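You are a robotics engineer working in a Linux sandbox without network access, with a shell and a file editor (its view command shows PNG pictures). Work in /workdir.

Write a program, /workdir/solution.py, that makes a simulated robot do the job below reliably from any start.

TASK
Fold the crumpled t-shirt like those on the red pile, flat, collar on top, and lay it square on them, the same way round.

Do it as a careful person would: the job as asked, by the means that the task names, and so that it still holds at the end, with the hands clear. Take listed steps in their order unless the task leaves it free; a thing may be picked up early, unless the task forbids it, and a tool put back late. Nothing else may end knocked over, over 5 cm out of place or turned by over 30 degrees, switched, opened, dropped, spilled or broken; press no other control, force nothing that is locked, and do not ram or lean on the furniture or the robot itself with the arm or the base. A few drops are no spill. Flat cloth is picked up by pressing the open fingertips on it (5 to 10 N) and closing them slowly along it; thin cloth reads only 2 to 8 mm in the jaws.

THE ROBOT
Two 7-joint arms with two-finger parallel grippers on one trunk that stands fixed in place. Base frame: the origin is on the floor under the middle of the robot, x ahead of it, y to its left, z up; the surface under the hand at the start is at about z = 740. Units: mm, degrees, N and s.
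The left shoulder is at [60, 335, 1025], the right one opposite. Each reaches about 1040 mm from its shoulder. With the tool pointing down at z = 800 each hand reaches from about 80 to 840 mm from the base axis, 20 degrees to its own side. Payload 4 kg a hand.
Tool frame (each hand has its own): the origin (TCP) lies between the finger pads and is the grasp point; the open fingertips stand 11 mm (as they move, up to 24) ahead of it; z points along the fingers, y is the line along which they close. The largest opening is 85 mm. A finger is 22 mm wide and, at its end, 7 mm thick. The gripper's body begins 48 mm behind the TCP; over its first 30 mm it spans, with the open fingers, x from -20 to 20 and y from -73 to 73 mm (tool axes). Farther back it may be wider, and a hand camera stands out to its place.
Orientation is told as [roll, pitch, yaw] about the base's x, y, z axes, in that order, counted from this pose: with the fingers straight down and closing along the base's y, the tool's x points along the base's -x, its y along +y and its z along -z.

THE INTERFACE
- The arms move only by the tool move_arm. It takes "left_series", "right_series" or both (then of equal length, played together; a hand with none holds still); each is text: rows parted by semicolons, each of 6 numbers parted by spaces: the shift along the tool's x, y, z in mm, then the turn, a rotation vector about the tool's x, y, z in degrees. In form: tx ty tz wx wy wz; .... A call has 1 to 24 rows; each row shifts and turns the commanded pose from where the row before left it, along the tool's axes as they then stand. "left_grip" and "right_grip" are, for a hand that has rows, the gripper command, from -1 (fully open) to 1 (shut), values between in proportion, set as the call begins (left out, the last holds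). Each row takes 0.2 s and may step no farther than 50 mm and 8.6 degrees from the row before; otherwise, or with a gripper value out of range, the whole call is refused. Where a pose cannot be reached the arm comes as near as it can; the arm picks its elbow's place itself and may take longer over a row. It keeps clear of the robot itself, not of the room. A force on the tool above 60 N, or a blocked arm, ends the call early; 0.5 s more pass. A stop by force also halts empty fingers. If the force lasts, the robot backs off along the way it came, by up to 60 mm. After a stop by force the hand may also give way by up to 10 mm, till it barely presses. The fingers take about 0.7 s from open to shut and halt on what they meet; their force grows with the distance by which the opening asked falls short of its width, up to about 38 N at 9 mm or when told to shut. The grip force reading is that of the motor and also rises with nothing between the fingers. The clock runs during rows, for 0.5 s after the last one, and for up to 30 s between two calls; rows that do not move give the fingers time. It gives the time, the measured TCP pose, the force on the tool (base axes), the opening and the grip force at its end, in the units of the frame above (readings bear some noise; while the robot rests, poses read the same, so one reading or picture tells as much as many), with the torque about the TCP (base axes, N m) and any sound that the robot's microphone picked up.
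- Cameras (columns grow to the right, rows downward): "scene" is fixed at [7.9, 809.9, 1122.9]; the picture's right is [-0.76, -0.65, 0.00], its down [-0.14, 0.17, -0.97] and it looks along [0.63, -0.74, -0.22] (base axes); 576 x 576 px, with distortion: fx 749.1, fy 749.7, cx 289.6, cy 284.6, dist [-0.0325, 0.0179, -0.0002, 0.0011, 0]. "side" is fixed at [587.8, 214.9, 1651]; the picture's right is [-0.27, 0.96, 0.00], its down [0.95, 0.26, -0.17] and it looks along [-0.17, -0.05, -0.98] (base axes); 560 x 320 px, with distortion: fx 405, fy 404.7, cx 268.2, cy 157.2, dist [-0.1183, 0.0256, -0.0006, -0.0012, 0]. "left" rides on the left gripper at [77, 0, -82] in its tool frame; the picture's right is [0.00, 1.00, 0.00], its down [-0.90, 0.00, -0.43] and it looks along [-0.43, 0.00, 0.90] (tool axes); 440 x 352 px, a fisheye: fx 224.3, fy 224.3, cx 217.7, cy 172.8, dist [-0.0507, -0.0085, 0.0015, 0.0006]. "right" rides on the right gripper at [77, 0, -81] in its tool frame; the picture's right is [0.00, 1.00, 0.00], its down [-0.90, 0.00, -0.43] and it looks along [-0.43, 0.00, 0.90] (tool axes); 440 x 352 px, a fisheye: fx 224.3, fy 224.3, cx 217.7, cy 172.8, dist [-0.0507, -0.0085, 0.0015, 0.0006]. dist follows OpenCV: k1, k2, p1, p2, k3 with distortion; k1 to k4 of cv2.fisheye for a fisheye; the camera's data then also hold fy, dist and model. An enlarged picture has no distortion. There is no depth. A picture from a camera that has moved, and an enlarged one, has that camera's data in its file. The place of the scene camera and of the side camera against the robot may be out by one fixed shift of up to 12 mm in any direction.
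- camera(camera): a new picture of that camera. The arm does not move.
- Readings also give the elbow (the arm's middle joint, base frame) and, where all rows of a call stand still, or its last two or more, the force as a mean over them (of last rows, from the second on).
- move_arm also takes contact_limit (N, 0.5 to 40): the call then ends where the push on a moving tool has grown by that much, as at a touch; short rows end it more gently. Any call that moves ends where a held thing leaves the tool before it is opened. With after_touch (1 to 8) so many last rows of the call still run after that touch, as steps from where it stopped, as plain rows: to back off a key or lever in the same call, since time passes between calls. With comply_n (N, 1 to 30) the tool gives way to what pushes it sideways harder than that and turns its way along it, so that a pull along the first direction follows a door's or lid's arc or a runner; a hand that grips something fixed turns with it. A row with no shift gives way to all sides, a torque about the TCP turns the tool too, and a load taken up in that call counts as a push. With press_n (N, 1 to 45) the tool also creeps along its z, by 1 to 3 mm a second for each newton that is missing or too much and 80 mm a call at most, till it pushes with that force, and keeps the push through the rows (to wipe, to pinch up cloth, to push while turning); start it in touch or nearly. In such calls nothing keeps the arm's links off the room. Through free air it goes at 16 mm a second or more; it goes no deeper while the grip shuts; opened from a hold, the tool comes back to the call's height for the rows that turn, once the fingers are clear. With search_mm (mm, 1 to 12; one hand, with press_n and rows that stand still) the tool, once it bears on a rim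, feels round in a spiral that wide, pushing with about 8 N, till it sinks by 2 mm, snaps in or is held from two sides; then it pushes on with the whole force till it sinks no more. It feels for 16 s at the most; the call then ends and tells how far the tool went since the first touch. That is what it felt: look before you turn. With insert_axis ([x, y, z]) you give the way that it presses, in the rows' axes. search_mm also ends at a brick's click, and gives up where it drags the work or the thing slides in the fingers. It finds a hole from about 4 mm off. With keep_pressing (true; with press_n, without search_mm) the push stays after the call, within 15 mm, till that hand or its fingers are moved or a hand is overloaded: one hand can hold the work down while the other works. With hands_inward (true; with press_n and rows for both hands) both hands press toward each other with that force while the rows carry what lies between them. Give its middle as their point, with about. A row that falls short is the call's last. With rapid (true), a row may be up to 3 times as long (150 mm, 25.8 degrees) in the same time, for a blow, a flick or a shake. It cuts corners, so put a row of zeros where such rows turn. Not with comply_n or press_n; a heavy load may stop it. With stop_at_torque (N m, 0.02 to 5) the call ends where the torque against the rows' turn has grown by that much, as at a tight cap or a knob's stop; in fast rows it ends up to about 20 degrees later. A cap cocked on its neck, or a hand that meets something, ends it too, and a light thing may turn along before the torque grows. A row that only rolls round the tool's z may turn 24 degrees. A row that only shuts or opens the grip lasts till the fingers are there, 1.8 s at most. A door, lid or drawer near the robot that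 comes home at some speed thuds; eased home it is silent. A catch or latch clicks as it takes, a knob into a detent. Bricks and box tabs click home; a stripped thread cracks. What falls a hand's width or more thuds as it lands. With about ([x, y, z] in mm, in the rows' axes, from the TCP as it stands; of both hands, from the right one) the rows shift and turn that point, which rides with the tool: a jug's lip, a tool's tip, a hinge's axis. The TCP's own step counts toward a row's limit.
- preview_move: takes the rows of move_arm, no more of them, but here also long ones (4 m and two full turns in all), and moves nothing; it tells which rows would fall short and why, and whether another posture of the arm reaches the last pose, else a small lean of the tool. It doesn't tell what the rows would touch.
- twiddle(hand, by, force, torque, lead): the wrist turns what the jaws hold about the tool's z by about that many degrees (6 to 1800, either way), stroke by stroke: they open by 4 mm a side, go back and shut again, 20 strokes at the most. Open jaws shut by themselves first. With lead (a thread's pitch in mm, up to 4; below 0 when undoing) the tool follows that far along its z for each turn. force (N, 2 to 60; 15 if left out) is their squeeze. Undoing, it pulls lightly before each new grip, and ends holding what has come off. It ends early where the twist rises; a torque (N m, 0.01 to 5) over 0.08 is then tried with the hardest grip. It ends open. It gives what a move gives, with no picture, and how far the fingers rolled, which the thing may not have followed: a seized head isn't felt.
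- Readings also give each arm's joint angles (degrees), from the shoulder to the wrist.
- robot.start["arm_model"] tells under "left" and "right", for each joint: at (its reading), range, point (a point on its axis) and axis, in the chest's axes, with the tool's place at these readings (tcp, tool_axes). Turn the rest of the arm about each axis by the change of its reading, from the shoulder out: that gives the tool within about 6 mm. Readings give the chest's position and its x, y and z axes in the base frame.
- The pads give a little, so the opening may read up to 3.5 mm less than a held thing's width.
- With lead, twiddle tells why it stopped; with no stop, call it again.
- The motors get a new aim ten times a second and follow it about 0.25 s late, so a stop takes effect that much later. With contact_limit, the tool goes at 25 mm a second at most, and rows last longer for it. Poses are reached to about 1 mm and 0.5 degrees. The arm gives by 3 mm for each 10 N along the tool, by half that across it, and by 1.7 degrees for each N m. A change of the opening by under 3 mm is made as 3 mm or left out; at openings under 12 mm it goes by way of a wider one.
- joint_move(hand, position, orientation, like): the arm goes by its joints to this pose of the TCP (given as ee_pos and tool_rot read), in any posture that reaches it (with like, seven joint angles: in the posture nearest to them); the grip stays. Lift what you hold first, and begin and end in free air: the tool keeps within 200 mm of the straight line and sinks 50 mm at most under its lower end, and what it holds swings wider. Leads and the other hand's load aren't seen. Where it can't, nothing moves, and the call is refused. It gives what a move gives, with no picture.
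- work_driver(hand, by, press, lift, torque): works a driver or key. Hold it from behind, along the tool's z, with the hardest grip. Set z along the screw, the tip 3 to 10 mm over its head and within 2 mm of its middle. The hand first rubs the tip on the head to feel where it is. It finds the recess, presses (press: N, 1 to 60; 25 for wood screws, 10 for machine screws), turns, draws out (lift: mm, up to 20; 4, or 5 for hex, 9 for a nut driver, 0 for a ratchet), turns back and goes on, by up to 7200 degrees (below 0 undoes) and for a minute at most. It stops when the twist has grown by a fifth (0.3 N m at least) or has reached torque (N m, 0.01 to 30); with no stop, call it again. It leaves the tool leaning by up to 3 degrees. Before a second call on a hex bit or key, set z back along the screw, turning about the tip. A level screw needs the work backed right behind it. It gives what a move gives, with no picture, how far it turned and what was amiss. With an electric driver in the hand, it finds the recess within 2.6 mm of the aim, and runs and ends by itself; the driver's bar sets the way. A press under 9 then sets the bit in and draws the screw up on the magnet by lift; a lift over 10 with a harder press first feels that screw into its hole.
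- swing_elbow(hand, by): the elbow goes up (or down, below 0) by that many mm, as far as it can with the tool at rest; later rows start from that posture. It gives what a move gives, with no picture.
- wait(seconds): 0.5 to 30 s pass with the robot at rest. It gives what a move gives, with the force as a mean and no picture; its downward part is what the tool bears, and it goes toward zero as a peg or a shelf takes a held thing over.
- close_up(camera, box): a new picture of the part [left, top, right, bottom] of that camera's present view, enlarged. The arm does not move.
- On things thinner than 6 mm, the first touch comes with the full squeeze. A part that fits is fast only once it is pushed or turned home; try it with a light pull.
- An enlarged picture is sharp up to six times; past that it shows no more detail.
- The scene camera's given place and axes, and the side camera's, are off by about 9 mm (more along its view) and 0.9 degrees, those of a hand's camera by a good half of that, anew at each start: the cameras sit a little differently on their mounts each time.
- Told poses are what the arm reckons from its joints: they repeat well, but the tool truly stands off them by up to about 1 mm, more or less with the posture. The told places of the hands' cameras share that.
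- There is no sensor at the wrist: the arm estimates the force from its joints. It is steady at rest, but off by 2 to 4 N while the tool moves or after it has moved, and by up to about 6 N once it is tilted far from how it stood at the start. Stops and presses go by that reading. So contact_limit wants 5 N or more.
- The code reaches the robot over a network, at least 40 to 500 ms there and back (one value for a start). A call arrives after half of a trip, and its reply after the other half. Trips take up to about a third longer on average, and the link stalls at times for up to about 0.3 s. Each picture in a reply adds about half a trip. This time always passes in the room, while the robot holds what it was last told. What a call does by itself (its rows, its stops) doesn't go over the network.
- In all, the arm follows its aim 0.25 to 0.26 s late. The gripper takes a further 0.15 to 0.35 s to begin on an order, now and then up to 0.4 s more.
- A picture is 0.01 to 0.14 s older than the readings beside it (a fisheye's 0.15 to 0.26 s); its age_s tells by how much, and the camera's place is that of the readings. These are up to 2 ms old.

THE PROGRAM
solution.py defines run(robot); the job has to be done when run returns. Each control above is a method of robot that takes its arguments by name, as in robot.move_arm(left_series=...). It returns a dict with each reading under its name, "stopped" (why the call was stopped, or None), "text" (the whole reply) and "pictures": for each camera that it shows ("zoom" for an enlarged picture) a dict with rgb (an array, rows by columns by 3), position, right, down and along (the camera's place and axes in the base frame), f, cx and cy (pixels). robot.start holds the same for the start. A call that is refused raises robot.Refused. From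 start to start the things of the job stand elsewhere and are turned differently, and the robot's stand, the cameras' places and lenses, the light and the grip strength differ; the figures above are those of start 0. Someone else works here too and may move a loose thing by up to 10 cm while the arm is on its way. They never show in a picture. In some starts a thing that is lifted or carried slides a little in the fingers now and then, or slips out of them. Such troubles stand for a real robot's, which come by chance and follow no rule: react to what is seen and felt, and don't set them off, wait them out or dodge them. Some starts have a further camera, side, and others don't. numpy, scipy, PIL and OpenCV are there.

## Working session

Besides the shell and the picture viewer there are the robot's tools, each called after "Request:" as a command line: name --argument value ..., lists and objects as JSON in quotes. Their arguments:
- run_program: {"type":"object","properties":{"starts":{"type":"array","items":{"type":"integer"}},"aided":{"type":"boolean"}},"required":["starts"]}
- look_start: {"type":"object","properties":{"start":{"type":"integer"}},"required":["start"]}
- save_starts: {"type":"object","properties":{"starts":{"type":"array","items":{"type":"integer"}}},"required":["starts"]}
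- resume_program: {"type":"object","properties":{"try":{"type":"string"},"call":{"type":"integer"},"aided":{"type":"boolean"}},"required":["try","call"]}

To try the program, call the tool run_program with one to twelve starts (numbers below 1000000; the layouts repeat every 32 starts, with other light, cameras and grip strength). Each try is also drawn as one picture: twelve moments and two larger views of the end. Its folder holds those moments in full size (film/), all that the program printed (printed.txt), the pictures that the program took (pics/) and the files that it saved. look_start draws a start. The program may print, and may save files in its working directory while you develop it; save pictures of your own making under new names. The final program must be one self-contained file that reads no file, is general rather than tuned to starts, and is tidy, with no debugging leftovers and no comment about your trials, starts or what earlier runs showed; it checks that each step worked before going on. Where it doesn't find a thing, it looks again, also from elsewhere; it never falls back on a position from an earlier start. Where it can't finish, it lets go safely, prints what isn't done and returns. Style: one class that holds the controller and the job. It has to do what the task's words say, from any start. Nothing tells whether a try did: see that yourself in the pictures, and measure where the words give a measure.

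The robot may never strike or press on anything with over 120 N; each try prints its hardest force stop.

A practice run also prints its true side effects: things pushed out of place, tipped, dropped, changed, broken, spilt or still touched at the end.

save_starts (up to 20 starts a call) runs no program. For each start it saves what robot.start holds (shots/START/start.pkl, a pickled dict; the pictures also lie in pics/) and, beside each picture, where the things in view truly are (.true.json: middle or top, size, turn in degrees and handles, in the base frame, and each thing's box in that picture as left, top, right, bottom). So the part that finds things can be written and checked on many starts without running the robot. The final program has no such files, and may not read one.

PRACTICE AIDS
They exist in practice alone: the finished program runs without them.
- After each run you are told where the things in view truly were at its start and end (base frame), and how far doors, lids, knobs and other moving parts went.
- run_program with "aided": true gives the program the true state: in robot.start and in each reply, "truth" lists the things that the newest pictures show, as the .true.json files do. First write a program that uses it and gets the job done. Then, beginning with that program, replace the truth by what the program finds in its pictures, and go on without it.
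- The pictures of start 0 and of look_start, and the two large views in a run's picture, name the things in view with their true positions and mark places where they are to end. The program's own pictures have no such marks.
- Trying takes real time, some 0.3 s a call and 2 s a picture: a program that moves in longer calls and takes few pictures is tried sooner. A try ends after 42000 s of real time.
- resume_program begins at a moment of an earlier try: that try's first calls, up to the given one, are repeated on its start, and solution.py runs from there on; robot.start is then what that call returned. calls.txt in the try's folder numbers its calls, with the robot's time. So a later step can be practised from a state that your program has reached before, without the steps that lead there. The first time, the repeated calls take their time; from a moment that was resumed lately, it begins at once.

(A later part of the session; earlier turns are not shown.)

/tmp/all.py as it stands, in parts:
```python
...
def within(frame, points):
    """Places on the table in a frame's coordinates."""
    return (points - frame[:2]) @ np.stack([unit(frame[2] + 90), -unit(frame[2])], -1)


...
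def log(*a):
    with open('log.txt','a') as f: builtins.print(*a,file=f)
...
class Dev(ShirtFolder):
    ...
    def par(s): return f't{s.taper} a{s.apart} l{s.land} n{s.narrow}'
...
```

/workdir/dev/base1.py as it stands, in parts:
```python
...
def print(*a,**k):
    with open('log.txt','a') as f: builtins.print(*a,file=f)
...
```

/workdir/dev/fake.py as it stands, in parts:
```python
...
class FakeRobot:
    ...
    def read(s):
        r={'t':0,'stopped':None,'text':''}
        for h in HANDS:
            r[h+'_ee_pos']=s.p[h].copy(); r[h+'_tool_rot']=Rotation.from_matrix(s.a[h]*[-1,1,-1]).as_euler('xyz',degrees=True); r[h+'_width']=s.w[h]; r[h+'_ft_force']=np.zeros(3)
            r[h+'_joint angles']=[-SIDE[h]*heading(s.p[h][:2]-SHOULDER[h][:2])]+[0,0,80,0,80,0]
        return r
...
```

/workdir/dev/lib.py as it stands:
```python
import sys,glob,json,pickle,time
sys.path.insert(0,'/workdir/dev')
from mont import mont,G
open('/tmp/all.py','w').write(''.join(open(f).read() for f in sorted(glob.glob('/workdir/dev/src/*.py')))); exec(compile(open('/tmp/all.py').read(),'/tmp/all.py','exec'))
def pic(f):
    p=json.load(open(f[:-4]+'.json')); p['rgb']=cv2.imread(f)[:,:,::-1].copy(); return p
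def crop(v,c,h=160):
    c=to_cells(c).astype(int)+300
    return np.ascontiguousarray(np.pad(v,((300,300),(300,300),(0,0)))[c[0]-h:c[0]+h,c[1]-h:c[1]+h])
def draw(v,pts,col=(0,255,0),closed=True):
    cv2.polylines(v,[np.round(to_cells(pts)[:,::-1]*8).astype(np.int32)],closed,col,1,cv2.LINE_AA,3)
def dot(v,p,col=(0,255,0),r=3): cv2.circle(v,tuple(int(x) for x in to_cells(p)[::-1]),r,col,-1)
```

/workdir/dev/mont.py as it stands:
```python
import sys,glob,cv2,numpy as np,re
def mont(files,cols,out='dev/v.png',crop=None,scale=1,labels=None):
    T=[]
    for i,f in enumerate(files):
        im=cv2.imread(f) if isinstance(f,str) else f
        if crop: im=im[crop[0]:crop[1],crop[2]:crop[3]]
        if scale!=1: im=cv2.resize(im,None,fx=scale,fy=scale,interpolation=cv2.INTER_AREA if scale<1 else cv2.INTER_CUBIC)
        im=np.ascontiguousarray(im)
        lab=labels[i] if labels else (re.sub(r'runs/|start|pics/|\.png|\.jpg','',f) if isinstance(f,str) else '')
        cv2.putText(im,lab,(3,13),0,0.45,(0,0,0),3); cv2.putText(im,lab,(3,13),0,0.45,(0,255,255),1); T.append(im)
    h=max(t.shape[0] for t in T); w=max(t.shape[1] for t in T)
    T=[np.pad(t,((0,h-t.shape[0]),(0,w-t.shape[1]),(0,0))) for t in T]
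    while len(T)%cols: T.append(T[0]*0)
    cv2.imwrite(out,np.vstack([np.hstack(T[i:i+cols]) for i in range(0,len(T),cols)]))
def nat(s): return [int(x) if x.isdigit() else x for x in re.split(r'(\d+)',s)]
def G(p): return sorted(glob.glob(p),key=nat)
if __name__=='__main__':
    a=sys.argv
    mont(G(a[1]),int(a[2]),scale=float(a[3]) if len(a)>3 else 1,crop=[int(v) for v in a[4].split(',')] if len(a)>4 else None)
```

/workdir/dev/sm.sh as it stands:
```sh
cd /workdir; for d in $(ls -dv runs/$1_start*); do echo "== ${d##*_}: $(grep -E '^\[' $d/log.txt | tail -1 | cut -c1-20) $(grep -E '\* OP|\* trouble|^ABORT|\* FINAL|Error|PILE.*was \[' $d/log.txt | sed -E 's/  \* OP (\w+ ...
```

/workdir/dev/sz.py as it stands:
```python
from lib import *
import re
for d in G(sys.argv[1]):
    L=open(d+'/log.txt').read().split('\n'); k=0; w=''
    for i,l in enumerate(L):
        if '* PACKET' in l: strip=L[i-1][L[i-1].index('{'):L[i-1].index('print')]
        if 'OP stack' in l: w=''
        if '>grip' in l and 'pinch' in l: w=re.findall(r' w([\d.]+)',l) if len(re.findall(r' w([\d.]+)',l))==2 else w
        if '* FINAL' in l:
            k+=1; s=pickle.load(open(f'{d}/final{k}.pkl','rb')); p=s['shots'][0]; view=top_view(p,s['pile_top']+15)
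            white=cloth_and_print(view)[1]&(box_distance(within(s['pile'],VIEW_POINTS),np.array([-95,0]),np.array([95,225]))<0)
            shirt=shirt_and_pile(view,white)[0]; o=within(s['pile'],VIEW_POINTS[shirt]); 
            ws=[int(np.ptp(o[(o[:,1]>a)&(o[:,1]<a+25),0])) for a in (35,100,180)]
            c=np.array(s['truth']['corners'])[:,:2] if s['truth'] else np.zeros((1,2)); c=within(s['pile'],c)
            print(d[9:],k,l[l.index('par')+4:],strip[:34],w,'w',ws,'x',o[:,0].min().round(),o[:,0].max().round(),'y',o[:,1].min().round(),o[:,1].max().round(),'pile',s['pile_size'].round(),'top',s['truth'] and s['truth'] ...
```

Request:
run_program --starts '[35,46,48,49,50,52,54,56,57,58,61,91]' --aided true

```text
start 35: the program ran to its end; ended at 1091 s after 372 calls; force stops 0; side effects: none; picture: runs/030_start35/film.png
truly, at the start (base frame, mm): red kids t-shirt middle [489.0, 324.0, 766.0], its own corners (two of the hem, then the upper outer ends) [[508.0, 320.0, 741.0], [466.0, 372.0, 741.0], [439.0, 405.0, 745.0], [565.0, 261.0, 741.0]], the middle of its top edge [473.0, 438.0, 741.0], 24% lying open; folded kids t-shirt middle [428.0, -31.0, 771.0], turned -85.0 degrees; folded kids t-shirt middle [440.0, -24.0, 750.0], turned -88.0 degrees
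truly, at the end (base frame, mm): red kids t-shirt middle [434.0, -33.0, 795.0], its own corners (two of the hem, then the upper outer ends) [[534.0, 33.0, 788.0], [525.0, -62.0, 796.0], [498.0, -8.0, 787.0], [486.0, -72.0, 808.0]], the middle of its top edge [542.0, -27.0, 783.0], 27% lying open

start 46: the program ran to its end; ended at 1299 s after 501 calls; force stops 0; side effects: promo shirt is still touched; picture: runs/030_start46/film.png
truly, at the start (base frame, mm): red kids t-shirt middle [479.0, 383.0, 766.0], its own corners (two of the hem, then the upper outer ends) [[498.0, 385.0, 741.0], [443.0, 423.0, 741.0], [409.0, 447.0, 745.0], [570.0, 343.0, 741.0]], the middle of its top edge [432.0, 488.0, 741.0], 24% lying open; folded kids t-shirt middle [401.0, 106.0, 771.0], turned -88.0 degrees; folded kids t-shirt middle [411.0, 111.0, 750.0], turned -91.0 degrees
truly, at the end (base frame, mm): red kids t-shirt middle [427.0, -231.0, 748.0], its own corners (two of the hem, then the upper outer ends) [[200.0, -186.0, 742.0], [199.0, -338.0, 746.0], [502.0, -373.0, 741.0], [539.0, -258.0, 741.0]], the middle of its top edge [626.0, -204.0, 750.0], 66% lying open; folded kids t-shirt middle [402.0, 107.0, 771.0], turned -89.0 degrees; folded kids t-shirt middle [412.0, 111.0, 750.0], turned -92.0 degrees

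start 48: the program ran to its end; ended at 993 s after 390 calls; force stops 0; side effects: none; picture: runs/030_start48/film.png
truly, at the start (base frame, mm): red kids t-shirt middle [535.0, -185.0, 766.0], its own corners (two of the hem, then the upper outer ends) [[554.0, -185.0, 741.0], [501.0, -144.0, 741.0], [467.0, -119.0, 745.0], [623.0, -229.0, 741.0]], the middle of its top edge [492.0, -78.0, 741.0], 24% lying open; folded kids t-shirt middle [599.0, -455.0, 771.0], turned -80.0 degrees; folded kids t-shirt middle [610.0, -443.0, 750.0], turned -82.0 degrees
truly, at the end (base frame, mm): red kids t-shirt middle [589.0, -459.0, 797.0], its own corners (two of the hem, then the upper outer ends) [[680.0, -374.0, 787.0], [696.0, -496.0, 786.0], [610.0, -399.0, 790.0], [655.0, -474.0, 802.0]], the middle of its top edge [702.0, -448.0, 789.0], 27% lying open; folded kids t-shirt middle [599.0, -454.0, 771.0], turned -80.0 degrees; folded kids t-shirt middle [610.0, -443.0, 750.0], turned -82.0 degrees

start 49: the program ran to its end; ended at 1015 s after 367 calls; force stops 0; side effects: none; picture: runs/030_start49/film.png
truly, at the start (base frame, mm): red kids t-shirt middle [576.0, 70.0, 766.0], its own corners (two of the hem, then the upper outer ends) [[594.0, 65.0, 741.0], [554.0, 119.0, 741.0], [529.0, 152.0, 745.0], [649.0, 3.0, 741.0]], the middle of its top edge [564.0, 184.0, 741.0], 24% lying open; folded kids t-shirt middle [651.0, -277.0, 771.0], turned -61.0 degrees; folded kids t-shirt middle [657.0, -272.0, 750.0], turned -63.0 degrees
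truly, at the end (base frame, mm): red kids t-shirt middle [650.0, -277.0, 796.0], its own corners (two of the hem, then the upper outer ends) [[711.0, -182.0, 787.0], [737.0, -254.0, 792.0], [676.0, -218.0, 791.0], [699.0, -279.0, 811.0]], the middle of its top edge [746.0, -224.0, 784.0], 27% lying open

start 50: the program ran to its end; ended at 1185 s after 413 calls; force stops 0; side effects: none; picture: runs/030_start50/film.png
truly, at the start (base frame, mm): red kids t-shirt middle [492.0, 242.0, 766.0], its own corners (two of the hem, then the upper outer ends) [[509.0, 233.0, 741.0], [482.0, 295.0, 741.0], [466.0, 334.0, 745.0], [548.0, 161.0, 741.0]], the middle of its top edge [507.0, 356.0, 741.0], 24% lying open; folded kids t-shirt middle [419.0, -75.0, 771.0], turned -75.0 degrees; folded kids t-shirt middle [429.0, -62.0, 750.0], turned -77.0 degrees
truly, at the end (base frame, mm): red kids t-shirt middle [422.0, -74.0, 795.0], its own corners (two of the hem, then the upper outer ends) [[504.0, -2.0, 794.0], [512.0, -77.0, 797.0], [461.0, -23.0, 793.0], [491.0, -81.0, 801.0]], the middle of its top edge [526.0, -68.0, 799.0], 26% lying open

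start 52: the program ran to its end; ended at 1336 s after 460 calls; force stops 0; side effects: promo shirt is still touched; picture: runs/030_start52/film.png
truly, at the start (base frame, mm): red kids t-shirt middle [667.0, 45.0, 766.0], its own corners (two of the hem, then the upper outer ends) [[682.0, 34.0, 741.0], [665.0, 98.0, 741.0], [653.0, 139.0, 745.0], [711.0, -44.0, 741.0]], the middle of its top edge [697.0, 156.0, 741.0], 24% lying open; folded kids t-shirt middle [732.0, -260.0, 771.0], turned -118.0 degrees; folded kids t-shirt middle [741.0, -257.0, 750.0], turned -121.0 degrees
truly, at the end (base frame, mm): red kids t-shirt middle [618.0, 94.0, 745.0], its own corners (two of the hem, then the upper outer ends) [[714.0, 290.0, 742.0], [432.0, 248.0, 749.0], [469.0, -14.0, 741.0], [775.0, -2.0, 758.0]], the middle of its top edge [658.0, -92.0, 742.0], 83% lying open

start 54: the program ran to its end; ended at 1433 s after 503 calls; force stops 0; side effects: promo shirt is still touched; picture: runs/030_start54/film.png
truly, at the start (base frame, mm): red kids t-shirt middle [497.0, -137.0, 766.0], its own corners (two of the hem, then the upper outer ends) [[514.0, -145.0, 741.0], [487.0, -84.0, 741.0], [469.0, -46.0, 745.0], [555.0, -217.0, 741.0]], the middle of its top edge [510.0, -22.0, 741.0], 24% lying open; folded kids t-shirt middle [471.0, -364.0, 771.0], turned -121.0 degrees; folded kids t-shirt middle [479.0, -361.0, 750.0], turned -123.0 degrees
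truly, at the end (base frame, mm): red kids t-shirt middle [540.0, 109.0, 749.0], its own corners (two of the hem, then the upper outer ends) [[314.0, 149.0, 742.0], [321.0, 112.0, 742.0], [645.0, 180.0, 741.0], [650.0, 92.0, 751.0]], the middle of its top edge [733.0, 100.0, 742.0], 47% lying open; folded kids t-shirt middle [479.0, -361.0, 750.0], turned -123.0 degrees; folded kids t-shirt middle [471.0, -364.0, 771.0], turned -121.0 degrees

start 56: the program ran to its end; ended at 1193 s after 389 calls; force stops 0; side effects: none; picture: runs/030_start56/film.png
truly, at the start (base frame, mm): red kids t-shirt middle [657.0, 6.0, 766.0], its own corners (two of the hem, then the upper outer ends) [[672.0, -7.0, 741.0], [659.0, 59.0, 741.0], [651.0, 101.0, 745.0], [695.0, -86.0, 741.0]], the middle of its top edge [696.0, 114.0, 741.0], 24% lying open; folded kids t-shirt middle [754.0, -232.0, 771.0], turned -92.0 degrees; folded kids t-shirt middle [764.0, -231.0, 750.0], turned -94.0 degrees
truly, at the end (base frame, mm): red kids t-shirt middle [739.0, -235.0, 796.0], its own corners (two of the hem, then the upper outer ends) [[851.0, -194.0, 783.0], [843.0, -308.0, 796.0], [772.0, -212.0, 788.0], [766.0, -263.0, 801.0]], the middle of its top edge [845.0, -240.0, 789.0], 26% lying open

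start 57: the program ran to its end; ended at 1349 s after 475 calls; force stops 0; side effects: none; picture: runs/030_start57/film.png
truly, at the start (base frame, mm): red kids t-shirt middle [512.0, 260.0, 766.0], its own corners (two of the hem, then the upper outer ends) [[530.0, 255.0, 741.0], [490.0, 309.0, 741.0], [465.0, 342.0, 745.0], [585.0, 193.0, 741.0]], the middle of its top edge [500.0, 374.0, 741.0], 24% lying open; folded kids t-shirt middle [453.0, -54.0, 771.0], turned -54.0 degrees; folded kids t-shirt middle [457.0, -49.0, 750.0], turned -57.0 degrees
truly, at the end (base frame, mm): red kids t-shirt middle [571.0, 329.0, 746.0], its own corners (two of the hem, then the upper outer ends) [[335.0, 212.0, 752.0], [400.0, 518.0, 745.0], [721.0, 471.0, 741.0], [579.0, 89.0, 753.0]], the middle of its top edge [726.0, 296.0, 742.0], 83% lying open

start 58: the program ran to its end; ended at 999 s after 372 calls; force stops 0; side effects: none; picture: runs/030_start58/film.png
truly, at the start (base frame, mm): red kids t-shirt middle [574.0, 387.0, 766.0], its own corners (two of the hem, then the upper outer ends) [[593.0, 383.0, 741.0], [551.0, 435.0, 741.0], [525.0, 468.0, 745.0], [650.0, 323.0, 741.0]], the middle of its top edge [558.0, 501.0, 741.0], 24% lying open; folded kids t-shirt middle [489.0, 186.0, 771.0], turned -121.0 degrees; folded kids t-shirt middle [497.0, 189.0, 750.0], turned -124.0 degrees
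truly, at the end (base frame, mm): red kids t-shirt middle [486.0, 204.0, 803.0], its own corners (two of the hem, then the upper outer ends) [[590.0, 180.0, 793.0], [520.0, 142.0, 786.0], [528.0, 179.0, 800.0], [542.0, 195.0, 823.0]], the middle of its top edge [575.0, 148.0, 783.0], 25% lying open

start 61: the program ran to its end; ended at 1168 s after 440 calls; force stops 0; side effects: none; picture: runs/030_start61/film.png
truly, at the start (base frame, mm): red kids t-shirt middle [677.0, -34.0, 766.0], its own corners (two of the hem, then the upper outer ends) [[694.0, -43.0, 741.0], [670.0, 19.0, 741.0], [655.0, 58.0, 745.0], [730.0, -118.0, 741.0]], the middle of its top edge [697.0, 80.0, 741.0], 24% lying open; folded kids t-shirt middle [696.0, -332.0, 771.0], turned -107.0 degrees
truly, at the end (base frame, mm): red kids t-shirt middle [686.0, -329.0, 797.0], its own corners (two of the hem, then the upper outer ends) [[789.0, -326.0, 788.0], [778.0, -403.0, 787.0], [743.0, -331.0, 786.0], [703.0, -386.0, 795.0]], the middle of its top edge [788.0, -351.0, 787.0], 25% lying open

start 91: the program ran to its end; ended at 1433 s after 533 calls; force stops 0; side effects: none; picture: runs/030_start91/film.png
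truly, at the start (base frame, mm): red kids t-shirt middle [588.0, 283.0, 766.0], its own corners (two of the hem, then the upper outer ends) [[607.0, 280.0, 741.0], [562.0, 329.0, 741.0], [533.0, 360.0, 745.0], [668.0, 225.0, 741.0]], the middle of its top edge [564.0, 395.0, 741.0], 24% lying open; folded kids t-shirt middle [530.0, -66.0, 771.0], turned -69.0 degrees; folded kids t-shirt middle [538.0, -57.0, 750.0], turned -72.0 degrees
truly, at the end (base frame, mm): red kids t-shirt middle [634.0, 253.0, 745.0], its own corners (two of the hem, then the upper outer ends) [[777.0, 472.0, 755.0], [529.0, 482.0, 753.0], [406.0, 164.0, 744.0], [616.0, 173.0, 753.0]], the middle of its top edge [643.0, 57.0, 742.0], 78% lying open
```

```bash
cd /workdir; sh dev/sm.sh 030; python3 dev/sz.py 'runs/030_*'; python3 dev/fin.py 'runs/030_*' 5 0.9; grep -h "FINAL" runs/030_*/log.txt | cut -c1-200
```

```text
== start35: [ 8176] #372 t=1091. strip sp sp hem sh hem [!the cloth slipped from the fingers] sp sp hem sh strip sp sp hem sh tuck tuck stack FINAL ABORT done 
== start46: [ 9499] #500 t=1294. strip sp sp hem sp hem tuck tuck stack FINAL take_back sp sp sp sp strip sp sp sp hem turn hem sh hem tuck ABORT time 
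== start48: [ 7742] #390 t=992.8 strip sp sp sp hem tuck tuck stack FINAL take_back sp [!the cloth slipped from the fingers] sp sp sp hem sh tuck tuck stack FINAL ABORT done 
== start49: [ 7962] #366 t=1014. strip sp sp sp sp hem turn hem tuck tuck stack FINAL take_back sp hem sh tuck tuck stack FINAL ABORT done 
== start50: [ 8436] #413 t=1184. strip sp sp sp hem tuck tuck stack FINAL take_back sp sp sp sp hem turn hem tuck tuck stack FINAL ABORT done 
== start52: [ 9493] #457 t=1334. strip sp sp [!the cloth slipped from the fingers] strip sp sp hem strip sp sp sp hem sh [!the cloth slipped from the fingers] strip sp sp hem turn sp [!the cloth slipped from the fingers] sp sp hem turn hem ABORT time 
== start54: [ 9500] #502 t=1430. strip sp sp sp sp strip sp sp sp hem sh tuck tuck stack FINAL take_back sp [!the cloth slipped from the fingers] sp sp hem turn hem sh hem tuck tuck stack ABORT time 
== start56: [ 8468] #389 t=1193. strip sp sp sp sp hem turn sh tuck tuck stack FINAL take_back sp hem sh hem tuck tuck stack FINAL ABORT done 
== start57: [ 9466] #471 t=1317. strip [!the cloth slipped from the fingers] strip sp sp sp hem sh tuck tuck stack FINAL take_back sp hem tuck tuck stack FINAL take_back sp sp hem sp [!the cloth slipped from the fingers] sp sp hem ABORT time 
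== start58: [ 8062] #372 t=998.5 strip sp sp sp hem tuck tuck [!a side didn't fold under neatly] strip sp [!the cloth slipped from the fingers] sp sp [!the cloth slipped from the fingers] sp sp hem sh tuck tuck stack FINAL ABORT done 
== start61: [ 8629] #440 t=1168. strip sp sp sp sp strip sp sp sp hem tuck tuck stack FINAL take_back sp sp sp hem sh tuck tuck stack FINAL ABORT done 
== start91: [ 9497] #530 t=1428. strip sp sp sp hem turn hem tuck tuck stack FINAL take_back sp hem tuck tuck stack FINAL take_back sp [!the cloth slipped from the fingers] sp hem sp hem sp [!the cloth slipped from the fingers] sp sp [!the arms can't lay the shirt out] [!the arms can't lay the shirt out] strip ABORT time 
start35 1 t2 a56 l35 n7 {-1: 82, 1: 82} len 425 body [1.4  ['7.6', '7.2'] w [205, 192, 173] x -107.0 101.0 y -16.0 221.0 pile [180. 222.] top 37.0 worst 0.96
start46 1 t2 a56 l20 n7 {1: 62, -1: 91} len 429 body [ 1.8 ['6.6', '7.3'] w [192, 186, 165] x -87.0 107.0 y -9.0 217.0 pile [178. 221.] top 38.0 worst 0.98
  * FINAL 1 {'ize is off': 0.79, 'sticks out': 0.62, "n't square": 0.96, "n't smooth": 0.83, 'the middle': 0.04, 'es are off': 0.7, 'lies askew': 0.13, ' has moved': 0.0} pile [540.1 -20.6   4.5] [180
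  * FINAL 1 {'ize is off': 0.33, 'sticks out': 0.79, "n't square": 0.98, "n't smooth": 0.89, 'the middle': 0.81, 'es are off': 0.73, 'lies askew': 0.01, ' has moved': 0.0} pile [512.5 109.8   0.6] [17
  * FINAL 1 {'ize is off': 0.99, 'sticks out': 1.84, "n't square": 0.97, "n't smooth": 1.06, 'the middle': 0.17, 'es are off': 0.74, 'lies askew': 0.97, ' has moved': 0.0} pile [ 707.6 -433.1   10.2] 
  * FINAL 2 {'ize is off': 0.91, 'sticks out': 1.17, "n't square": 0.6, "n't smooth": 0.87, 'the middle': 0.04, 'es are off': 0.62, 'lies askew': 0.06, ' has moved': 0.0} pile [ 707.7 -433.6   10.2] [
  * FINAL 1 {'ize is off': 0.39, 'sticks out': 1.16, "n't square": 0.4, "n't smooth": 0.51, 'the middle': 0.54, 'es are off': 0.41, 'lies askew': 0.16, ' has moved': 0.0} pile [ 747.3 -221.6   29.1] [
  * FINAL 2 {'ize is off': 0.51, 'sticks out': 0.48, "n't square": 0.62, "n't smooth": 0.61, 'the middle': 0.05, 'es are off': 0.36, 'lies askew': 0.26, ' has moved': 0.0} pile [ 747.4 -221.9   29.1] 
  * FINAL 1 {'ize is off': 0.27, 'sticks out': 0.66, "n't square": 0.71, "n't smooth": 1.13, 'the middle': 0.94, 'es are off': 0.74, 'lies askew': 0.2, ' has moved': 0.0} pile [524.4 -45.8  15. ] [176
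  * FINAL 2 {'ize is off': 0.63, 'sticks out': 0.99, "n't square": 0.8, "n't smooth": 0.62, 'the middle': 0.63, 'es are off': 0.52, 'lies askew': 0.15, ' has moved': 0.0} pile [524.2 -45.6  15.2] [176
  * FINAL 1 {'ize is off': 0.56, 'sticks out': 0.79, "n't square": 0.52, "n't smooth": 0.79, 'the middle': 0.27, 'es are off': 0.93, 'lies askew': 0.68, ' has moved': 0.0} pile [ 567.2 -418.5  -30.8] 
  * FINAL 1 {'ize is off': 0.57, 'sticks out': 0.69, "n't square": 0.49, "n't smooth": 0.95, 'the middle': 0.63, 'es are off': 0.33, 'lies askew': 0.01, ' has moved': 0.0} pile [ 858.4 -234.2   -1.5] 
  * FINAL 2 {'ize is off': 0.51, 'sticks out': 0.3, "n't square": 0.73, "n't smooth": 0.69, 'the middle': 0.77, 'es are off': 0.37, 'lies askew': 0.03, ' has moved': 0.0} pile [ 858.  -234.9   -1.9] [
  * FINAL 1 {'ize is off': 0.24, 'sticks out': 0.57, "n't square": 0.73, "n't smooth": 0.69, 'the middle': 0.06, 'es are off': 0.28, 'lies askew': 0.29, ' has moved': 0.0} pile [542.2  10.5  35.1] [17
  * FINAL 2 {'ize is off': 0.51, 'sticks out': 0.61, "n't square": 0.68, "n't smooth": 0.84, 'the middle': 1.0, 'es are off': 0.22, 'lies askew': 0.21, ' has moved': 0.0} pile [542.3   9.9  34.9] [177
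  * FINAL 1 {'ize is off': 0.4, 'sticks out': 0.64, "n't square": 0.88, "n't smooth": 1.15, 'the middle': 0.4, 'es are off': 0.27, 'lies askew': 0.22, ' has moved': 0.0} pile [580.6 128.7 -31.5] [174.
  * FINAL 1 {'ize is off': 1.03, 'sticks out': 1.14, "n't square": 0.91, "n't smooth": 1.08, 'the middle': 0.33, 'es are off': 0.72, 'lies askew': 0.48, ' has moved': 0.0} pile [ 802.8 -364.6  -17.8] 
  * FINAL 2 {'ize is off': 0.46, 'sticks out': 0.43, "n't square": 0.64, "n't smooth": 0.69, 'the middle': 0.06, 'es are off': 0.28, 'lies askew': 0.11, ' has moved': 0.0} pile [ 802.2 -364.5  -17.5] 
  * FINAL 1 {'ize is off': 0.47, 'sticks out': 0.56, "n't square": 0.33, "n't smooth": 0.74, 'the middle': 0.07, 'es are off': 0.25, 'lies askew': 0.16, ' has moved': 0.0} pile [632.2 -28.2  20.2] [17
  * FINAL 2 {'ize is off': 0.44, 'sticks out': 0.56, "n't square": 0.81, "n't smooth": 1.22, 'the middle': 0.02, 'es are off': 0.52, 'lies askew': 0.05, ' has moved': 0.0} pile [632.1 -27.7  20.3] [17Traceback (most recent call last):
  File "/workdir/dev/sz.py", line 6, in <module>
    if '* PACKET' in l: strip=L[i-1][L[i-1].index('{'):L[i-1].index('print')]
                                     ~~~~~~~~~~~~^^^^^
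ValueError: substring not found
```

View /workdir/dev/v.png

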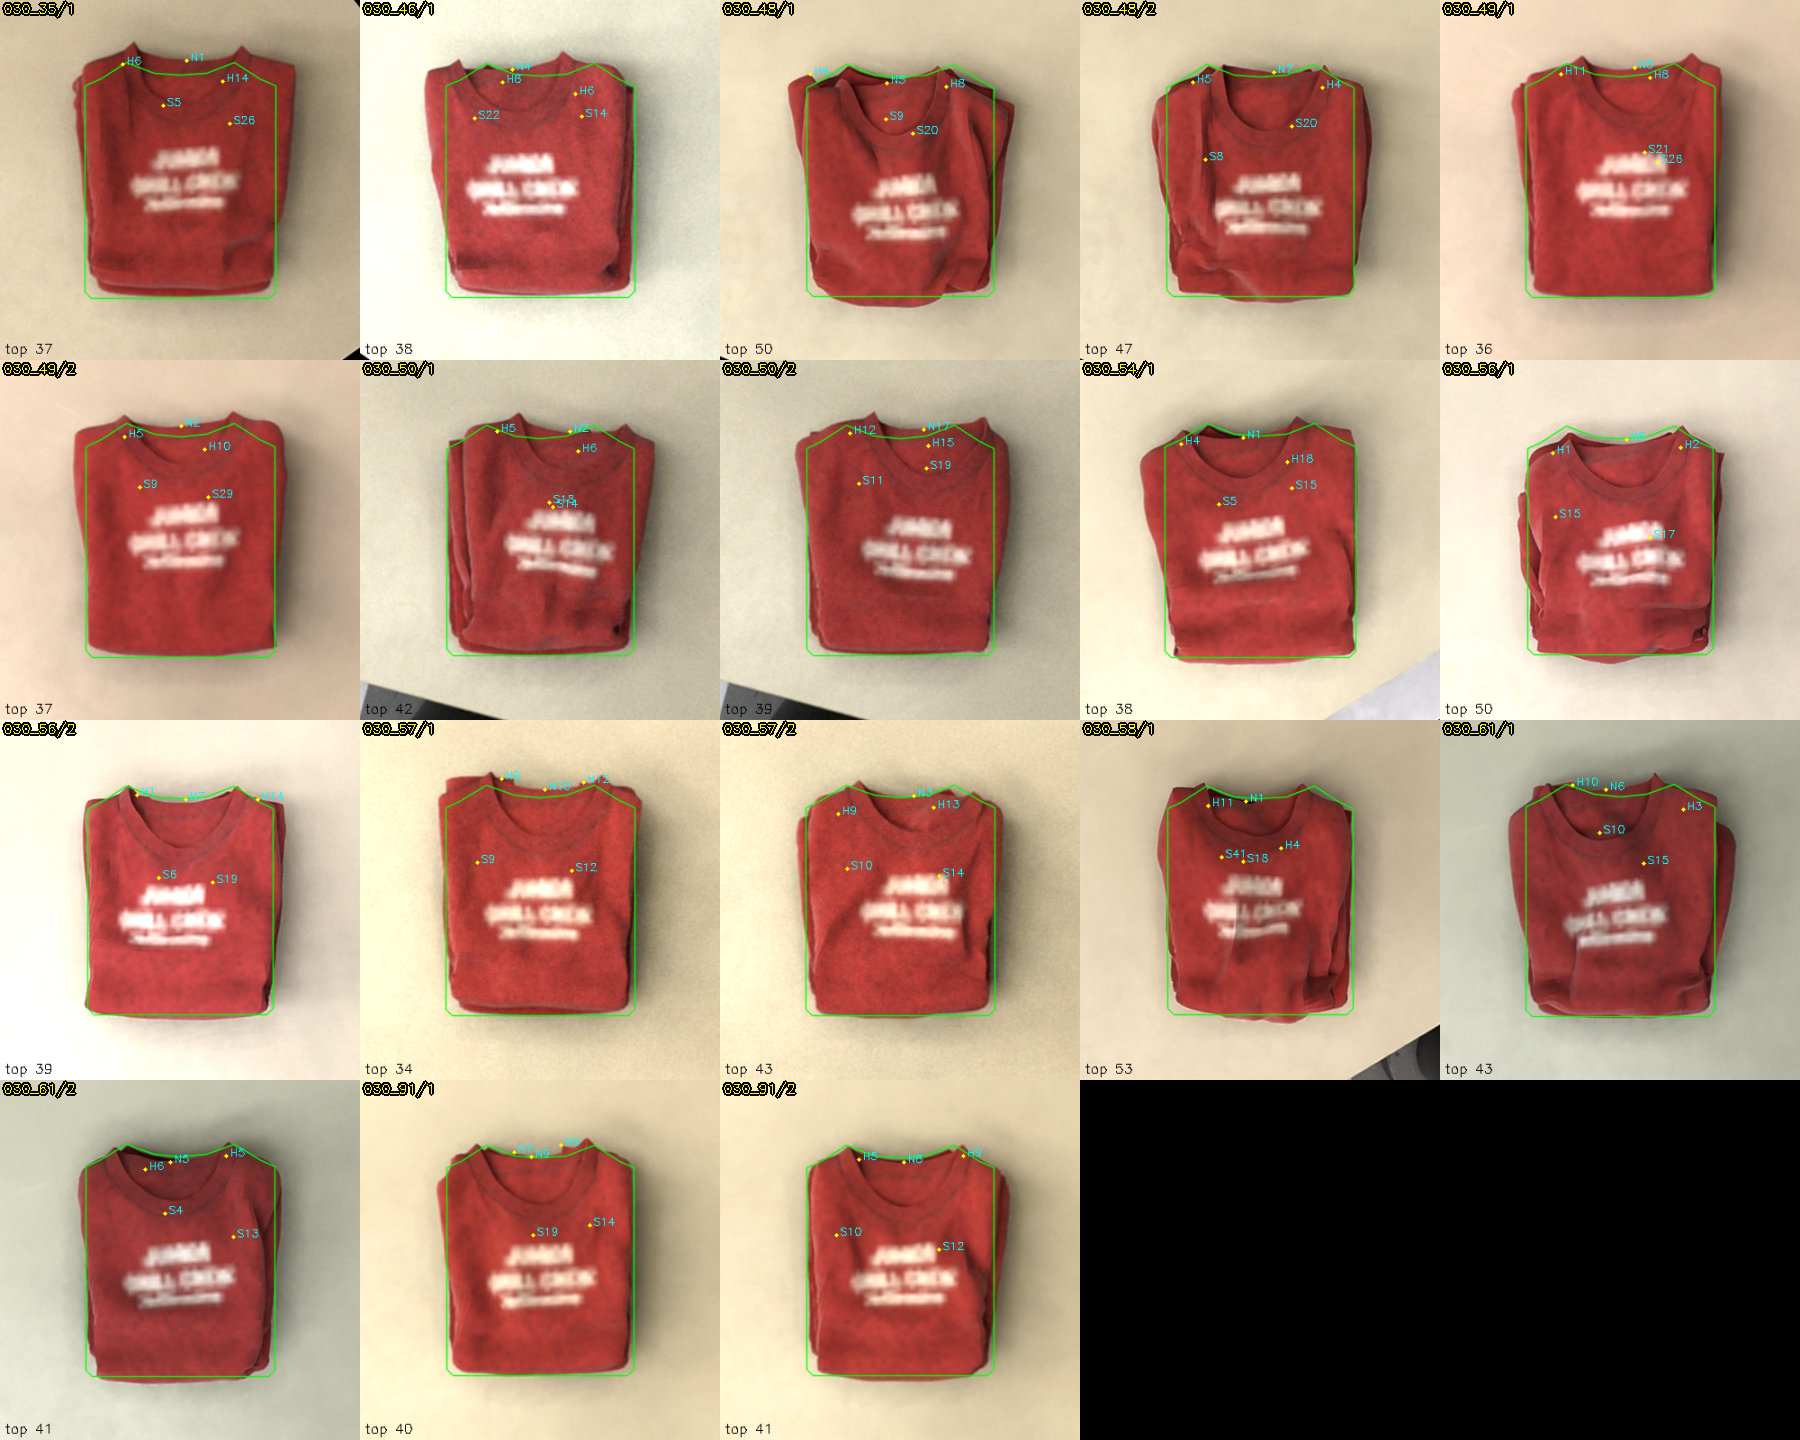

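```bash
cd /workdir; python3 - <<'E'
s=open('dev/sz.py').read()
s=s.replace("if '* PACKET' in l: strip=L[i-1][L[i-1].index('{'):L[i-1].index('print')]","if '* fit' in l: strip=l[l.index('{'):l.index('print')]")
s=s.replace("strip[:34]","strip[:50]")
open('dev/sz.py','w').write(s)
E
python3 dev/sz.py 'runs/030_*'; grep -B3 "trouble the cloth slipped" runs/030_*/log.txt | sed -E 's/q\[[^]]*\]//g; s#runs/030_start##; s#/log.txt##; s/; the commanded pose is now the//' | cut -c1-260
```

```text
start35 1 t2 a56 l35 n7 {-1: 82, 1: 82} len 425 body [1.4 2.7 5.  6.5]  ['7.6', '7.2'] w [205, 192, 173] x -107.0 101.0 y -16.0 221.0 pile [180. 222.] top 37.0 worst 0.96
start46 1 t2 a56 l20 n7 {1: 62, -1: 91} len 429 body [ 1.8  2.8  5.6 12.5] ['6.6', '7.3'] w [192, 186, 165] x -87.0 107.0 y -9.0 217.0 pile [178. 221.] top 38.0 worst 0.98
start48 1 t2 a56 l20 n4 {-1: 68, 1: 94} len 430 body [2.  3.5 6.2 9.2]  ['5.6', '4.8'] w [210, 185, 168] x -107.0 105.0 y 4.0 228.0 pile [177. 219.] top 50.0 worst 1.84
start48 2 t2 a56 l35 n4 {-1: 80, 1: 91} len 435 body [ 1.4  2.1  4.8 16.7] ['4.1', '6.9'] w [205, 195, 174] x -105.0 102.0 y 3.0 224.0 pile [177. 219.] top 47.0 worst 1.17
start49 1 t2 a56 l35 n4 {-1: 71, 1: 90} len 425 body [1.  1.9 3.8 8.5]  ['8.4', '7.2'] w [197, 186, 171] x -97.0 101.0 y -8.0 220.0 pile [179. 220.] top 36.0 worst 1.16
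start49 2 t2 a56 l20 n4 {-1: 84, 1: 84} len 424 body [1.  1.3 1.9 5.8]  ['7.5', '7.2'] w [200, 188, 176] x -100.0 100.0 y -10.0 219.0 pile [179. 220.] top 37.0 worst 0.62
start50 1 t2 a56 l20 n7 {-1: 70, 1: 78} len 427 body [ 0.8  1.3  3.4 12.6] ['7.2', '4.8'] w [193, 183, 165] x -107.0 87.0 y -10.0 216.0 pile [177. 217.] top 42.0 worst 1.13
start50 2 t2 a56 l35 n7 {-1: 79, 1: 77} len 431 body [1.2 1.8 4.7 7.2]  ['7.2', '6.4'] w [198, 185, 168] x -102.0 98.0 y -10.0 216.0 pile [177. 217.] top 39.0 worst 0.99
start54 1 t2 a56 l20 n7 {-1: 84, 1: 80} len 431 body [1.5 2.7 3.7 7. ]  ['8.3', '7.5'] w [202, 193, 172] x -90.0 112.0 y -3.0 226.0 pile [180. 221.] top 38.0 worst 0.93
start56 1 t2 a56 l20 n4 {-1: 78, 1: 79} len 431 body [0.9 1.3 3.6 9.3]  ['5.0', '6.9'] w [182, 184, 166] x -97.0 96.0 y 3.0 223.0 pile [176. 215.] top 50.0 worst 0.95
start56 2 t2 a56 l35 n4 {-1: 81, 1: 84} len 433 body [ 1.   1.8  4.1 10. ] ['7.3', '7.6'] w [190, 180, 173] x -99.0 91.0 y 2.0 219.0 pile [176. 215.] top 39.0 worst 0.77
start57 1 t2 a56 l35 n4 {-1: 81, 1: 81} len 434 body [ 1.3  2.   4.  11.6] ['7.2', '6.8'] w [186, 180, 168] x -95.0 96.0 y -10.0 217.0 pile [178. 218.] top 34.0 worst 0.73
start57 2 t2 a56 l20 n4 {-1: 76, 1: 84} len 423 body [0.9 1.8 3.4 6.9]  ['7.2', '6.8'] w [192, 183, 169] x -96.0 97.0 y -1.0 219.0 pile [178. 218.] top 43.0 worst 1.0
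start58 1 t2 a56 l20 n7 {1: 73, -1: 80} len 428 body [ 2.3  3.7  8.1 12.8] ['8.1', '4.1'] w [181, 172, 160] x -86.0 96.0 y -1.0 223.0 pile [175. 215.] top 53.0 worst 1.15
start61 1 t2 a56 l35 n4 {-1: 80, 1: 79} len 431 body [1.8 2.4 5.2 9. ]  ['6.5', '6.8'] w [210, 202, 170] x -107.0 104.0 y -6.0 220.0 pile [178. 220.] top 43.0 worst 1.14
start61 2 t2 a56 l20 n4 {-1: 75, 1: 75} len 431 body [1.9 3.2 5.1 7.7]  ['7.9', '7.6'] w [188, 178, 170] x -94.0 95.0 y 1.0 225.0 pile [178. 220.] top 41.0 worst 0.69
start91 1 t2 a56 l35 n7 {-1: 83, 1: 77} len 438 body [1.1 1.8 2.5 4.3]  ['8.4', '7.9'] w [184, 174, 167] x -87.0 97.0 y -5.0 216.0 pile [176. 217.] top 40.0 worst 0.74
start91 2 t2 a56 l20 n7 {-1: 78, 1: 79} len 438 body [1.  1.6 3.9 7.6]  ['7.2', '6.7'] w [189, 184, 167] x -102.0 87.0 y 2.0 222.0 pile [176. 217.] top 41.0 worst 1.22
35-[ 3039] #127 t=364.4 take_step>lay_flat>hang_and_lay 16r  L[690,521,1182,98,21,-18] F[0.3,-0.2,-0.8] w2.9  R[773,301,1180,-98,-48,51] F[-1.8,3.0,-1.8] w4.3 
35-[ 3071] #128 t=366.4 take_step>lay_flat>hang_and_lay 1r  L[682,548,1183,99,21,-17] F[1.9,-4.0,-0.9] w2.9  R[780,275,1183,-97,-50,49] F[-1.8,5.1,-0.6] w4.3 
35-[ 3130] #129 t=370.0 lay_flat>hang_and_lay>smooth_down 14r stopped in row 14 (right hand): the held thing left the tool; the commanded pose is now th L[278,401,768,113,19,13] F[2.1,1.2,-0.8] w2.9  R[381,126,767,-72,-21,3] F[-3.3,0.8,-0.7] w0.0 
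35:  * trouble the cloth slipped from the fingers
--
48-[ 4176] #222 t=521.5 pinch>pinch>grip 1r  L[463,85,745,15,0,0] F[1.5,-1.3,10.0] w4.8  R[403,-213,744,60,0,0] F[-2.0,2.0,9.4] w5.2 
48-[ 4248] #223 t=524.6 take_step>spread>hang_and_lay 11r  L[355,89,1098,26,0,0] F[1.3,-1.5,-1.2] w4.8  R[357,-199,1100,71,0,0] F[0.1,0.5,1.3] w4.3 
48-[ 4301] #224 t=527.1 take_step>spread>hang_and_lay 2r stopped in row 2 (left hand): the force on the tool changed by as much as was asked; the c L[355,126,1101,27,0,0] F[1.7,-1.5,-0.7] w4.8  R[356,-236,1101,71,0,0] F[-0.1,-0.7,1.2] w0.0 
48:  * trouble the cloth slipped from the fingers
--
52-[ 1465] #76 t=173.0 pinch>pinch>grip 1r  L[829,313,742,30,10,0] F[0.1,-1.1,4.3] w4.8  R[674,84,742,14,4,0] F[-0.9,-1.6,4.3] w4.8 
52-[ 1606] #77 t=177.7 take_step>spread>hang_and_lay 15r  L[450,241,1102,65,6,1] F[-0.2,0.5,0.1] w3.2  R[448,-22,1101,55,6,-10] F[-1.3,0.6,0.2] w4.4 
52-[ 1697] #78 t=181.2 take_step>spread>hang_and_lay 3r stopped in row 3 (right hand): the held thing left the tool L[448,316,1102,64,6,1] F[0.7,-0.9,0.4] w3.2  R[448,-96,1102,55,6,-9] F[-1.4,1.4,1.5] w0.0 
52:  * trouble the cloth slipped from the fingers
--
52-[ 5857] #256 t=703.8 pinch>pinch>grip 1r  L[740,112,741,-2,5,0] F[0.2,0.3,2.8] w4.4  R[457,112,742,-2,7,0] F[-0.6,-0.3,5.1] w4.8 
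52-[ 5946] #257 t=708.1 take_step>lay_flat>hang_and_lay 18r  L[417,173,1118,97,1,2] F[1.0,-1.9,-0.1] w4.0  R[461,-93,1116,97,6,-5] F[-0.6,0.3,1.1] w4.0 
52-[ 5974] #258 t=710.4 take_step>lay_flat>hang_and_lay 1r stopped in row 1 (right hand): the held thing left the tool L[411,199,1118,97,1,2] F[0.1,-0.2,0.3] w4.0  R[467,-119,1117,97,7,-5] F[-1.3,-0.2,1.4] w0.0 
52:  * trouble the cloth slipped from the fingers
--
52-[ 8063] #362 t=1014.9 pinch>pinch>grip 1r  L[918,165,746,-152,-40,0] F[-0.9,2.1,8.8] w7.2  R[648,-51,742,15,2,0] F[-1.9,1.2,5.3] w3.6 
52-[ 8121] #363 t=1019.7 take_step>spread>hang_and_lay 15r  L[451,273,1104,-101,-4,3] F[-0.3,0.4,1.2] w6.4  R[448,-53,1100,67,4,-3] F[-1.1,-0.9,0.9] w3.6 
52-[ 8157] #364 t=1022.9 take_step>spread>hang_and_lay 2r stopped in row 2 (left hand): the held thing left the tool  L[448,336,1103,-100,-4,3] F[1.3,-0.9,0.4] w0.0  R[449,-116,1103,67,4,-3] F[-1.2,0.0,0.1] w3.6 
52:  * trouble the cloth slipped from the fingers
--
54-[ 6681] #316 t=836.2 pinch>pinch>touch_down 6r  L[453,272,743,-105,0,0] F[1.2,0.8,8.4] w32.0  R[320,6,743,90,0,0] F[-1.1,-1.2,9.4] w32.5 
54-[ 6805] #317 t=842.0 pinch>pinch>grip 1r  L[453,272,743,-105,0,0] F[-1.1,0.6,8.5] w2.1  R[321,7,744,90,0,0] F[-0.9,-0.1,10.9] w6.0 
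54-[ 6826] #318 t=843.2 take_step>spread>hang_and_lay 10r stopped in row 3 (left hand): the held thing left the tool  L[449,269,830,-105,0,0] F[-0.7,2.3,-0.8] w0.0  R[322,12,829,90,0,0] F[0.5,-1.1,-1.0] w3.6 
54:  * trouble the cloth slipped from the fingers
--
57-[   99] #38 t=72.1 pinch>pinch>touch_down 6r  L[477,370,743,-105,1,0] F[-1.6,0.0,8.8] w32.4 
57-[  220] #39 t=77.9 pinch>pinch>grip 1r  L[478,370,744,-105,1,0] F[-0.4,1.3,10.3] w4.3 
57-[  259] #40 t=79.6 take_step>draw_out>lay_down 24r stopped in row 4 (left hand): the held thing left the tool  L[488,314,859,-106,1,2] F[-0.2,1.4,-0.4] w0.0 
57:  * trouble the cloth slipped from the fingers
--
57-[ 8660] #424 t=1182.9 pinch>pinch>touch_down 2r  R[618,275,743,83,25,0] F[-0.1,-2.9,4.7] w32.0 
57-[ 8688] #425 t=1185.2 pinch>pinch>grip 1r  R[618,276,744,83,25,0] F[1.5,-0.9,6.1] w1.4 
57-[ 8720] #426 t=1188.7 take_step>spread>hang_and_lay 13r  L[261,439,1099,74,0,0] F[0.5,0.3,0.5] w4.3  R[264,206,1099,56,9,-1] F[1.1,-0.1,-0.5] w0.4 
57:  * trouble the cloth slipped from the fingers
--
58-[ 3667] #182 t=464.6 pinch>pinch>grip 1r  L[463,-32,743,-45,1,0] F[1.0,0.4,5.4] w8.1  R[747,-297,746,30,0,0] F[-1.3,2.0,6.3] w6.5 
58-[ 3744] #183 t=467.9 take_step>spread>hang_and_lay 13r  L[362,1,1100,-82,-1,0] F[0.9,0.4,-0.4] w6.5  R[425,-363,1099,-6,-2,-1] F[-1.7,1.0,0.2] w5.1 
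58-[ 3781] #184 t=470.6 take_step>spread>hang_and_lay 1r stopped in row 1 (right hand): the held thing left the tool L[353,42,1102,-82,0,0] F[0.6,1.2,0.0] w6.5  R[432,-401,1104,-7,-2,-1] F[-1.3,1.9,-1.7] w0.0 
58:  * trouble the cloth slipped from the fingers
--
58-[ 4739] #223 t=572.4 pinch>pinch>grip 1r  L[544,-125,743,30,0,0] F[1.7,0.5,5.1] w4.9  R[828,-316,745,20,9,0] F[-1.0,1.1,6.2] w7.3 
58-[ 4791] #224 t=576.4 take_step>spread>hang_and_lay 16r  L[364,-20,1100,-16,0,0] F[2.9,0.2,-0.4] w4.1  R[418,-340,1099,-28,-5,19] F[0.5,-0.4,0.9] w5.7 
58-[ 4839] #225 t=579.3 take_step>spread>hang_and_lay 2r stopped in row 2 (right hand): the held thing left the tool L[353,40,1104,-16,0,0] F[1.5,2.3,0.3] w4.1  R[432,-399,1102,-28,-6,19] F[-1.2,0.0,-0.7] w0.0 
58:  * trouble the cloth slipped from the fingers
--
91-[ 7110] #371 t=952.8 pinch>pinch>grip 1r  L[603,576,744,-116,0,0] F[-0.1,-1.9,5.8] w1.9  R[464,272,743,46,5,0] F[1.6,1.7,4.5] w4.8 
91-[ 7170] #372 t=956.8 take_step>spread>hang_and_lay 12r  L[349,543,1099,-98,0,0] F[-1.0,-1.7,-0.8] w1.9  R[293,234,1098,67,10,-2] F[0.8,1.2,-0.2] w4.8 
91-[ 7210] #373 t=960.1 take_step>spread>hang_and_lay 2r stopped in row 2 (right hand): the held thing left the tool L[359,610,1102,-97,0,0] F[0.7,-1.7,-0.9] w0.0  R[281,166,1104,67,10,-2] F[-0.3,1.1,-0.2] w1.9 
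91:  * trouble the cloth slipped from the fingers
--
91-[ 8904] #471 t=1264.9 pinch>pinch>grip 1r  L[635,439,743,105,0,0] F[-1.3,-2.8,4.1] w4.1  R[721,170,742,70,24,0] F[0.2,0.4,3.9] w3.1 
91-[ 8937] #472 t=1269.2 take_step>spread>hang_and_lay 14r  L[294,468,1102,87,0,0] F[0.3,-2.6,-1.1] w3.6  R[296,201,1103,55,11,3] F[0.3,1.5,-1.7] w3.1 
91-[ 8952] #473 t=1271.6 take_step>spread>hang_and_lay 3r stopped in row 2 (left hand): the force on the tool changed by as much as was asked; the c L[295,502,1101,87,0,0] F[1.3,-1.6,-0.7] w0.0  R[295,169,1103,55,11,3] F[0.9,0.6,0.0] w3.1 
91:  * trouble the cloth slipped from the fingers
```

```bash
cd /workdir; cat > dev/thin.py <<'E'
from lib import *
import re
for d in G('runs/029_*')+G('runs/03*'):
    L=open(d+'/log.txt').read().split('\n'); on=False
    for l in L:
        if '* fit' in l: lines=eval(l[l.index('{'):l.index('}')+1])
        if '* PACKET' in l: fr=np.array([float(v) for v in l[l.index('[')+1:l.index(']')].split()])
        if 'OP stack' in l: on=True; out=[]; par=l[l.index(']')+2:]
        if on and ('>grip' in l or 'touch_down' in l) and 'pinch' in l:
            for h,p,F,w in re.findall(r'([LR])(\[[^]]*\]) F(\[[^]]*\]) w([\d.]+)',l):
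                p=eval(p);F=eval(F); o=within(fr,np.array(p[:2],float)); side=1 if o[0]>0 else -1
                if float(w)<20: out.append(f"{h}{'1st' if list(lines)[0]==side else '2nd'} edge{lines[side]} z{p[2]} p{p[4]} r{p[5]} F{F[2]:.0f} W{w}{'*' if float(w)<5.8 else ''}")
        if on and ('lay_down' in l or 'trouble' in l): on=False; print(d[5:].replace('start',''),par[3:6],' | '.join(out))
E
python3 dev/thin.py; for b in 029 030; do echo $b $(grep -h "hang_and_lay [0-9]r" runs/${b}_*/log.txt | grep -c "as was asked") $(grep -h "OP \(spread\|hem\|shoulders\|turn\)" runs/${b}_*/log.txt | wc -l); done
```

```text
029_32 a58 L2nd edge85 z743 p-10 r0 F8 W7.2 | R1st edge84 z744 p14 r-1 F10 W8.1
029_32 a66 L1st edge85 z743 p-9 r0 F7 W7.2 | R2nd edge82 z743 p13 r0 F7 W8.1
029_33 a66 L2nd edge89 z744 p-1 r0 F9 W7.2 | R1st edge80 z744 p1 r0 F9 W8.4
029_33 a58 L2nd edge82 z744 p-2 r0 F9 W6.4 | R1st edge85 z744 p0 r0 F10 W7.2
029_34 a58 L2nd edge88 z744 p6 r0 F7 W8.0 | R1st edge83 z744 p-16 r0 F4 W7.6
029_34 a66 L2nd edge92 z744 p5 r1 F8 W7.2 | R1st edge79 z742 p-10 r0 F5 W4.8* | R1st edge79 z742 p-11 r0 F6 W4.0*
029_36 a58 L2nd edge93 z742 p-13 r-1 F8 W4.3* | R1st edge64 z744 p9 r0 F10 W8.0 | L2nd edge93 z741 p-14 r0 F9 W4.3*
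029_36 a66 L2nd edge85 z742 p-11 r0 F7 W5.2* | R1st edge80 z743 p3 r0 F6 W4.3* | L2nd edge85 z742 p-11 r0 F7 W4.8* | R1st edge80 z743 p3 r0 F8 W5.2*
029_38 a58 L2nd edge94 z744 p2 r-1 F9 W8.0 | R1st edge86 z743 p-4 r2 F8 W8.0
029_38 a66 L2nd edge88 z743 p-8 r0 F8 W6.8 | R1st edge83 z742 p11 r-3 F5 W6.8
029_39 a66 L1st edge79 z742 p-11 r0 F5 W7.9 | R2nd edge91 z743 p4 r0 F12 W6.5
029_41 a66 L1st edge86 z742 p-11 r0 F5 W4.4* | R2nd edge80 z743 p3 r0 F9 W6.8 | L1st edge86 z741 p-11 r0 F6 W4.0*
029_41 a58 L1st edge87 z744 p-13 r0 F5 W7.6 | R2nd edge79 z744 p9 r0 F10 W7.2
029_42 a58 L1st edge83 z744 p-12 r0 F8 W7.6 | R2nd edge89 z744 p10 r0 F8 W7.6
029_42 a66 L2nd edge85 z744 p-10 r-16 F3 W4.4* | R1st edge94 z742 p21 r-4 F7 W5.5* | L2nd edge85 z743 p-10 r-16 F5 W4.4*
029_47 a66 L1st edge90 z743 p4 r0 F12 W7.1 | R2nd edge86 z743 p-10 r0 F10 W6.5
029_47 a58 L1st edge96 z744 p-13 r0 F6 W7.8 | R2nd edge92 z743 p9 r-1 F9 W8.4
029_51 a66 L2nd edge88 z743 p4 r0 F9 W4.3* | R1st edge80 z743 p-11 r0 F7 W7.2 | L2nd edge88 z742 p4 r0 F10 W6.1
029_51 a58 L2nd edge85 z744 p5 r0 F12 W7.2 | R1st edge80 z742 p-16 r0 F4 W6.5
029_55 a66 L2nd edge88 z740 p48 r0 F6 W0.3* | R1st edge71 z744 p-13 r12 F8 W6.4 | L2nd edge88 z740 p48 r0 F4 W0.0*
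029_55 a66 L2nd edge91 z744 p14 r0 F9 W7.7 | R1st edge84 z743 p-3 r-1 F6 W6.4
029_59 a66 L2nd edge102 z743 p-5 r-1 F8 W6.8 | R1st edge70 z743 p9 r6 F8 W8.1
030_35 a56 L2nd edge82 z743 p-13 r0 F8 W7.6 | R1st edge82 z743 p11 r-2 F9 W7.2
030_46 a56 L1st edge62 z743 p-15 r0 F6 W6.6 | R2nd edge91 z744 p9 r0 F8 W7.3
029 24 139
030 36 163Traceback (most recent call last):
  File "/workdir/dev/thin.py", line 7, in <module>
    if '* PACKET' in l: fr=np.array([float(v) for v in l[l.index('[')+1:l.index(']')].split()])
                                                         ~~~~~~~^^^^^
ValueError: substring not found
```

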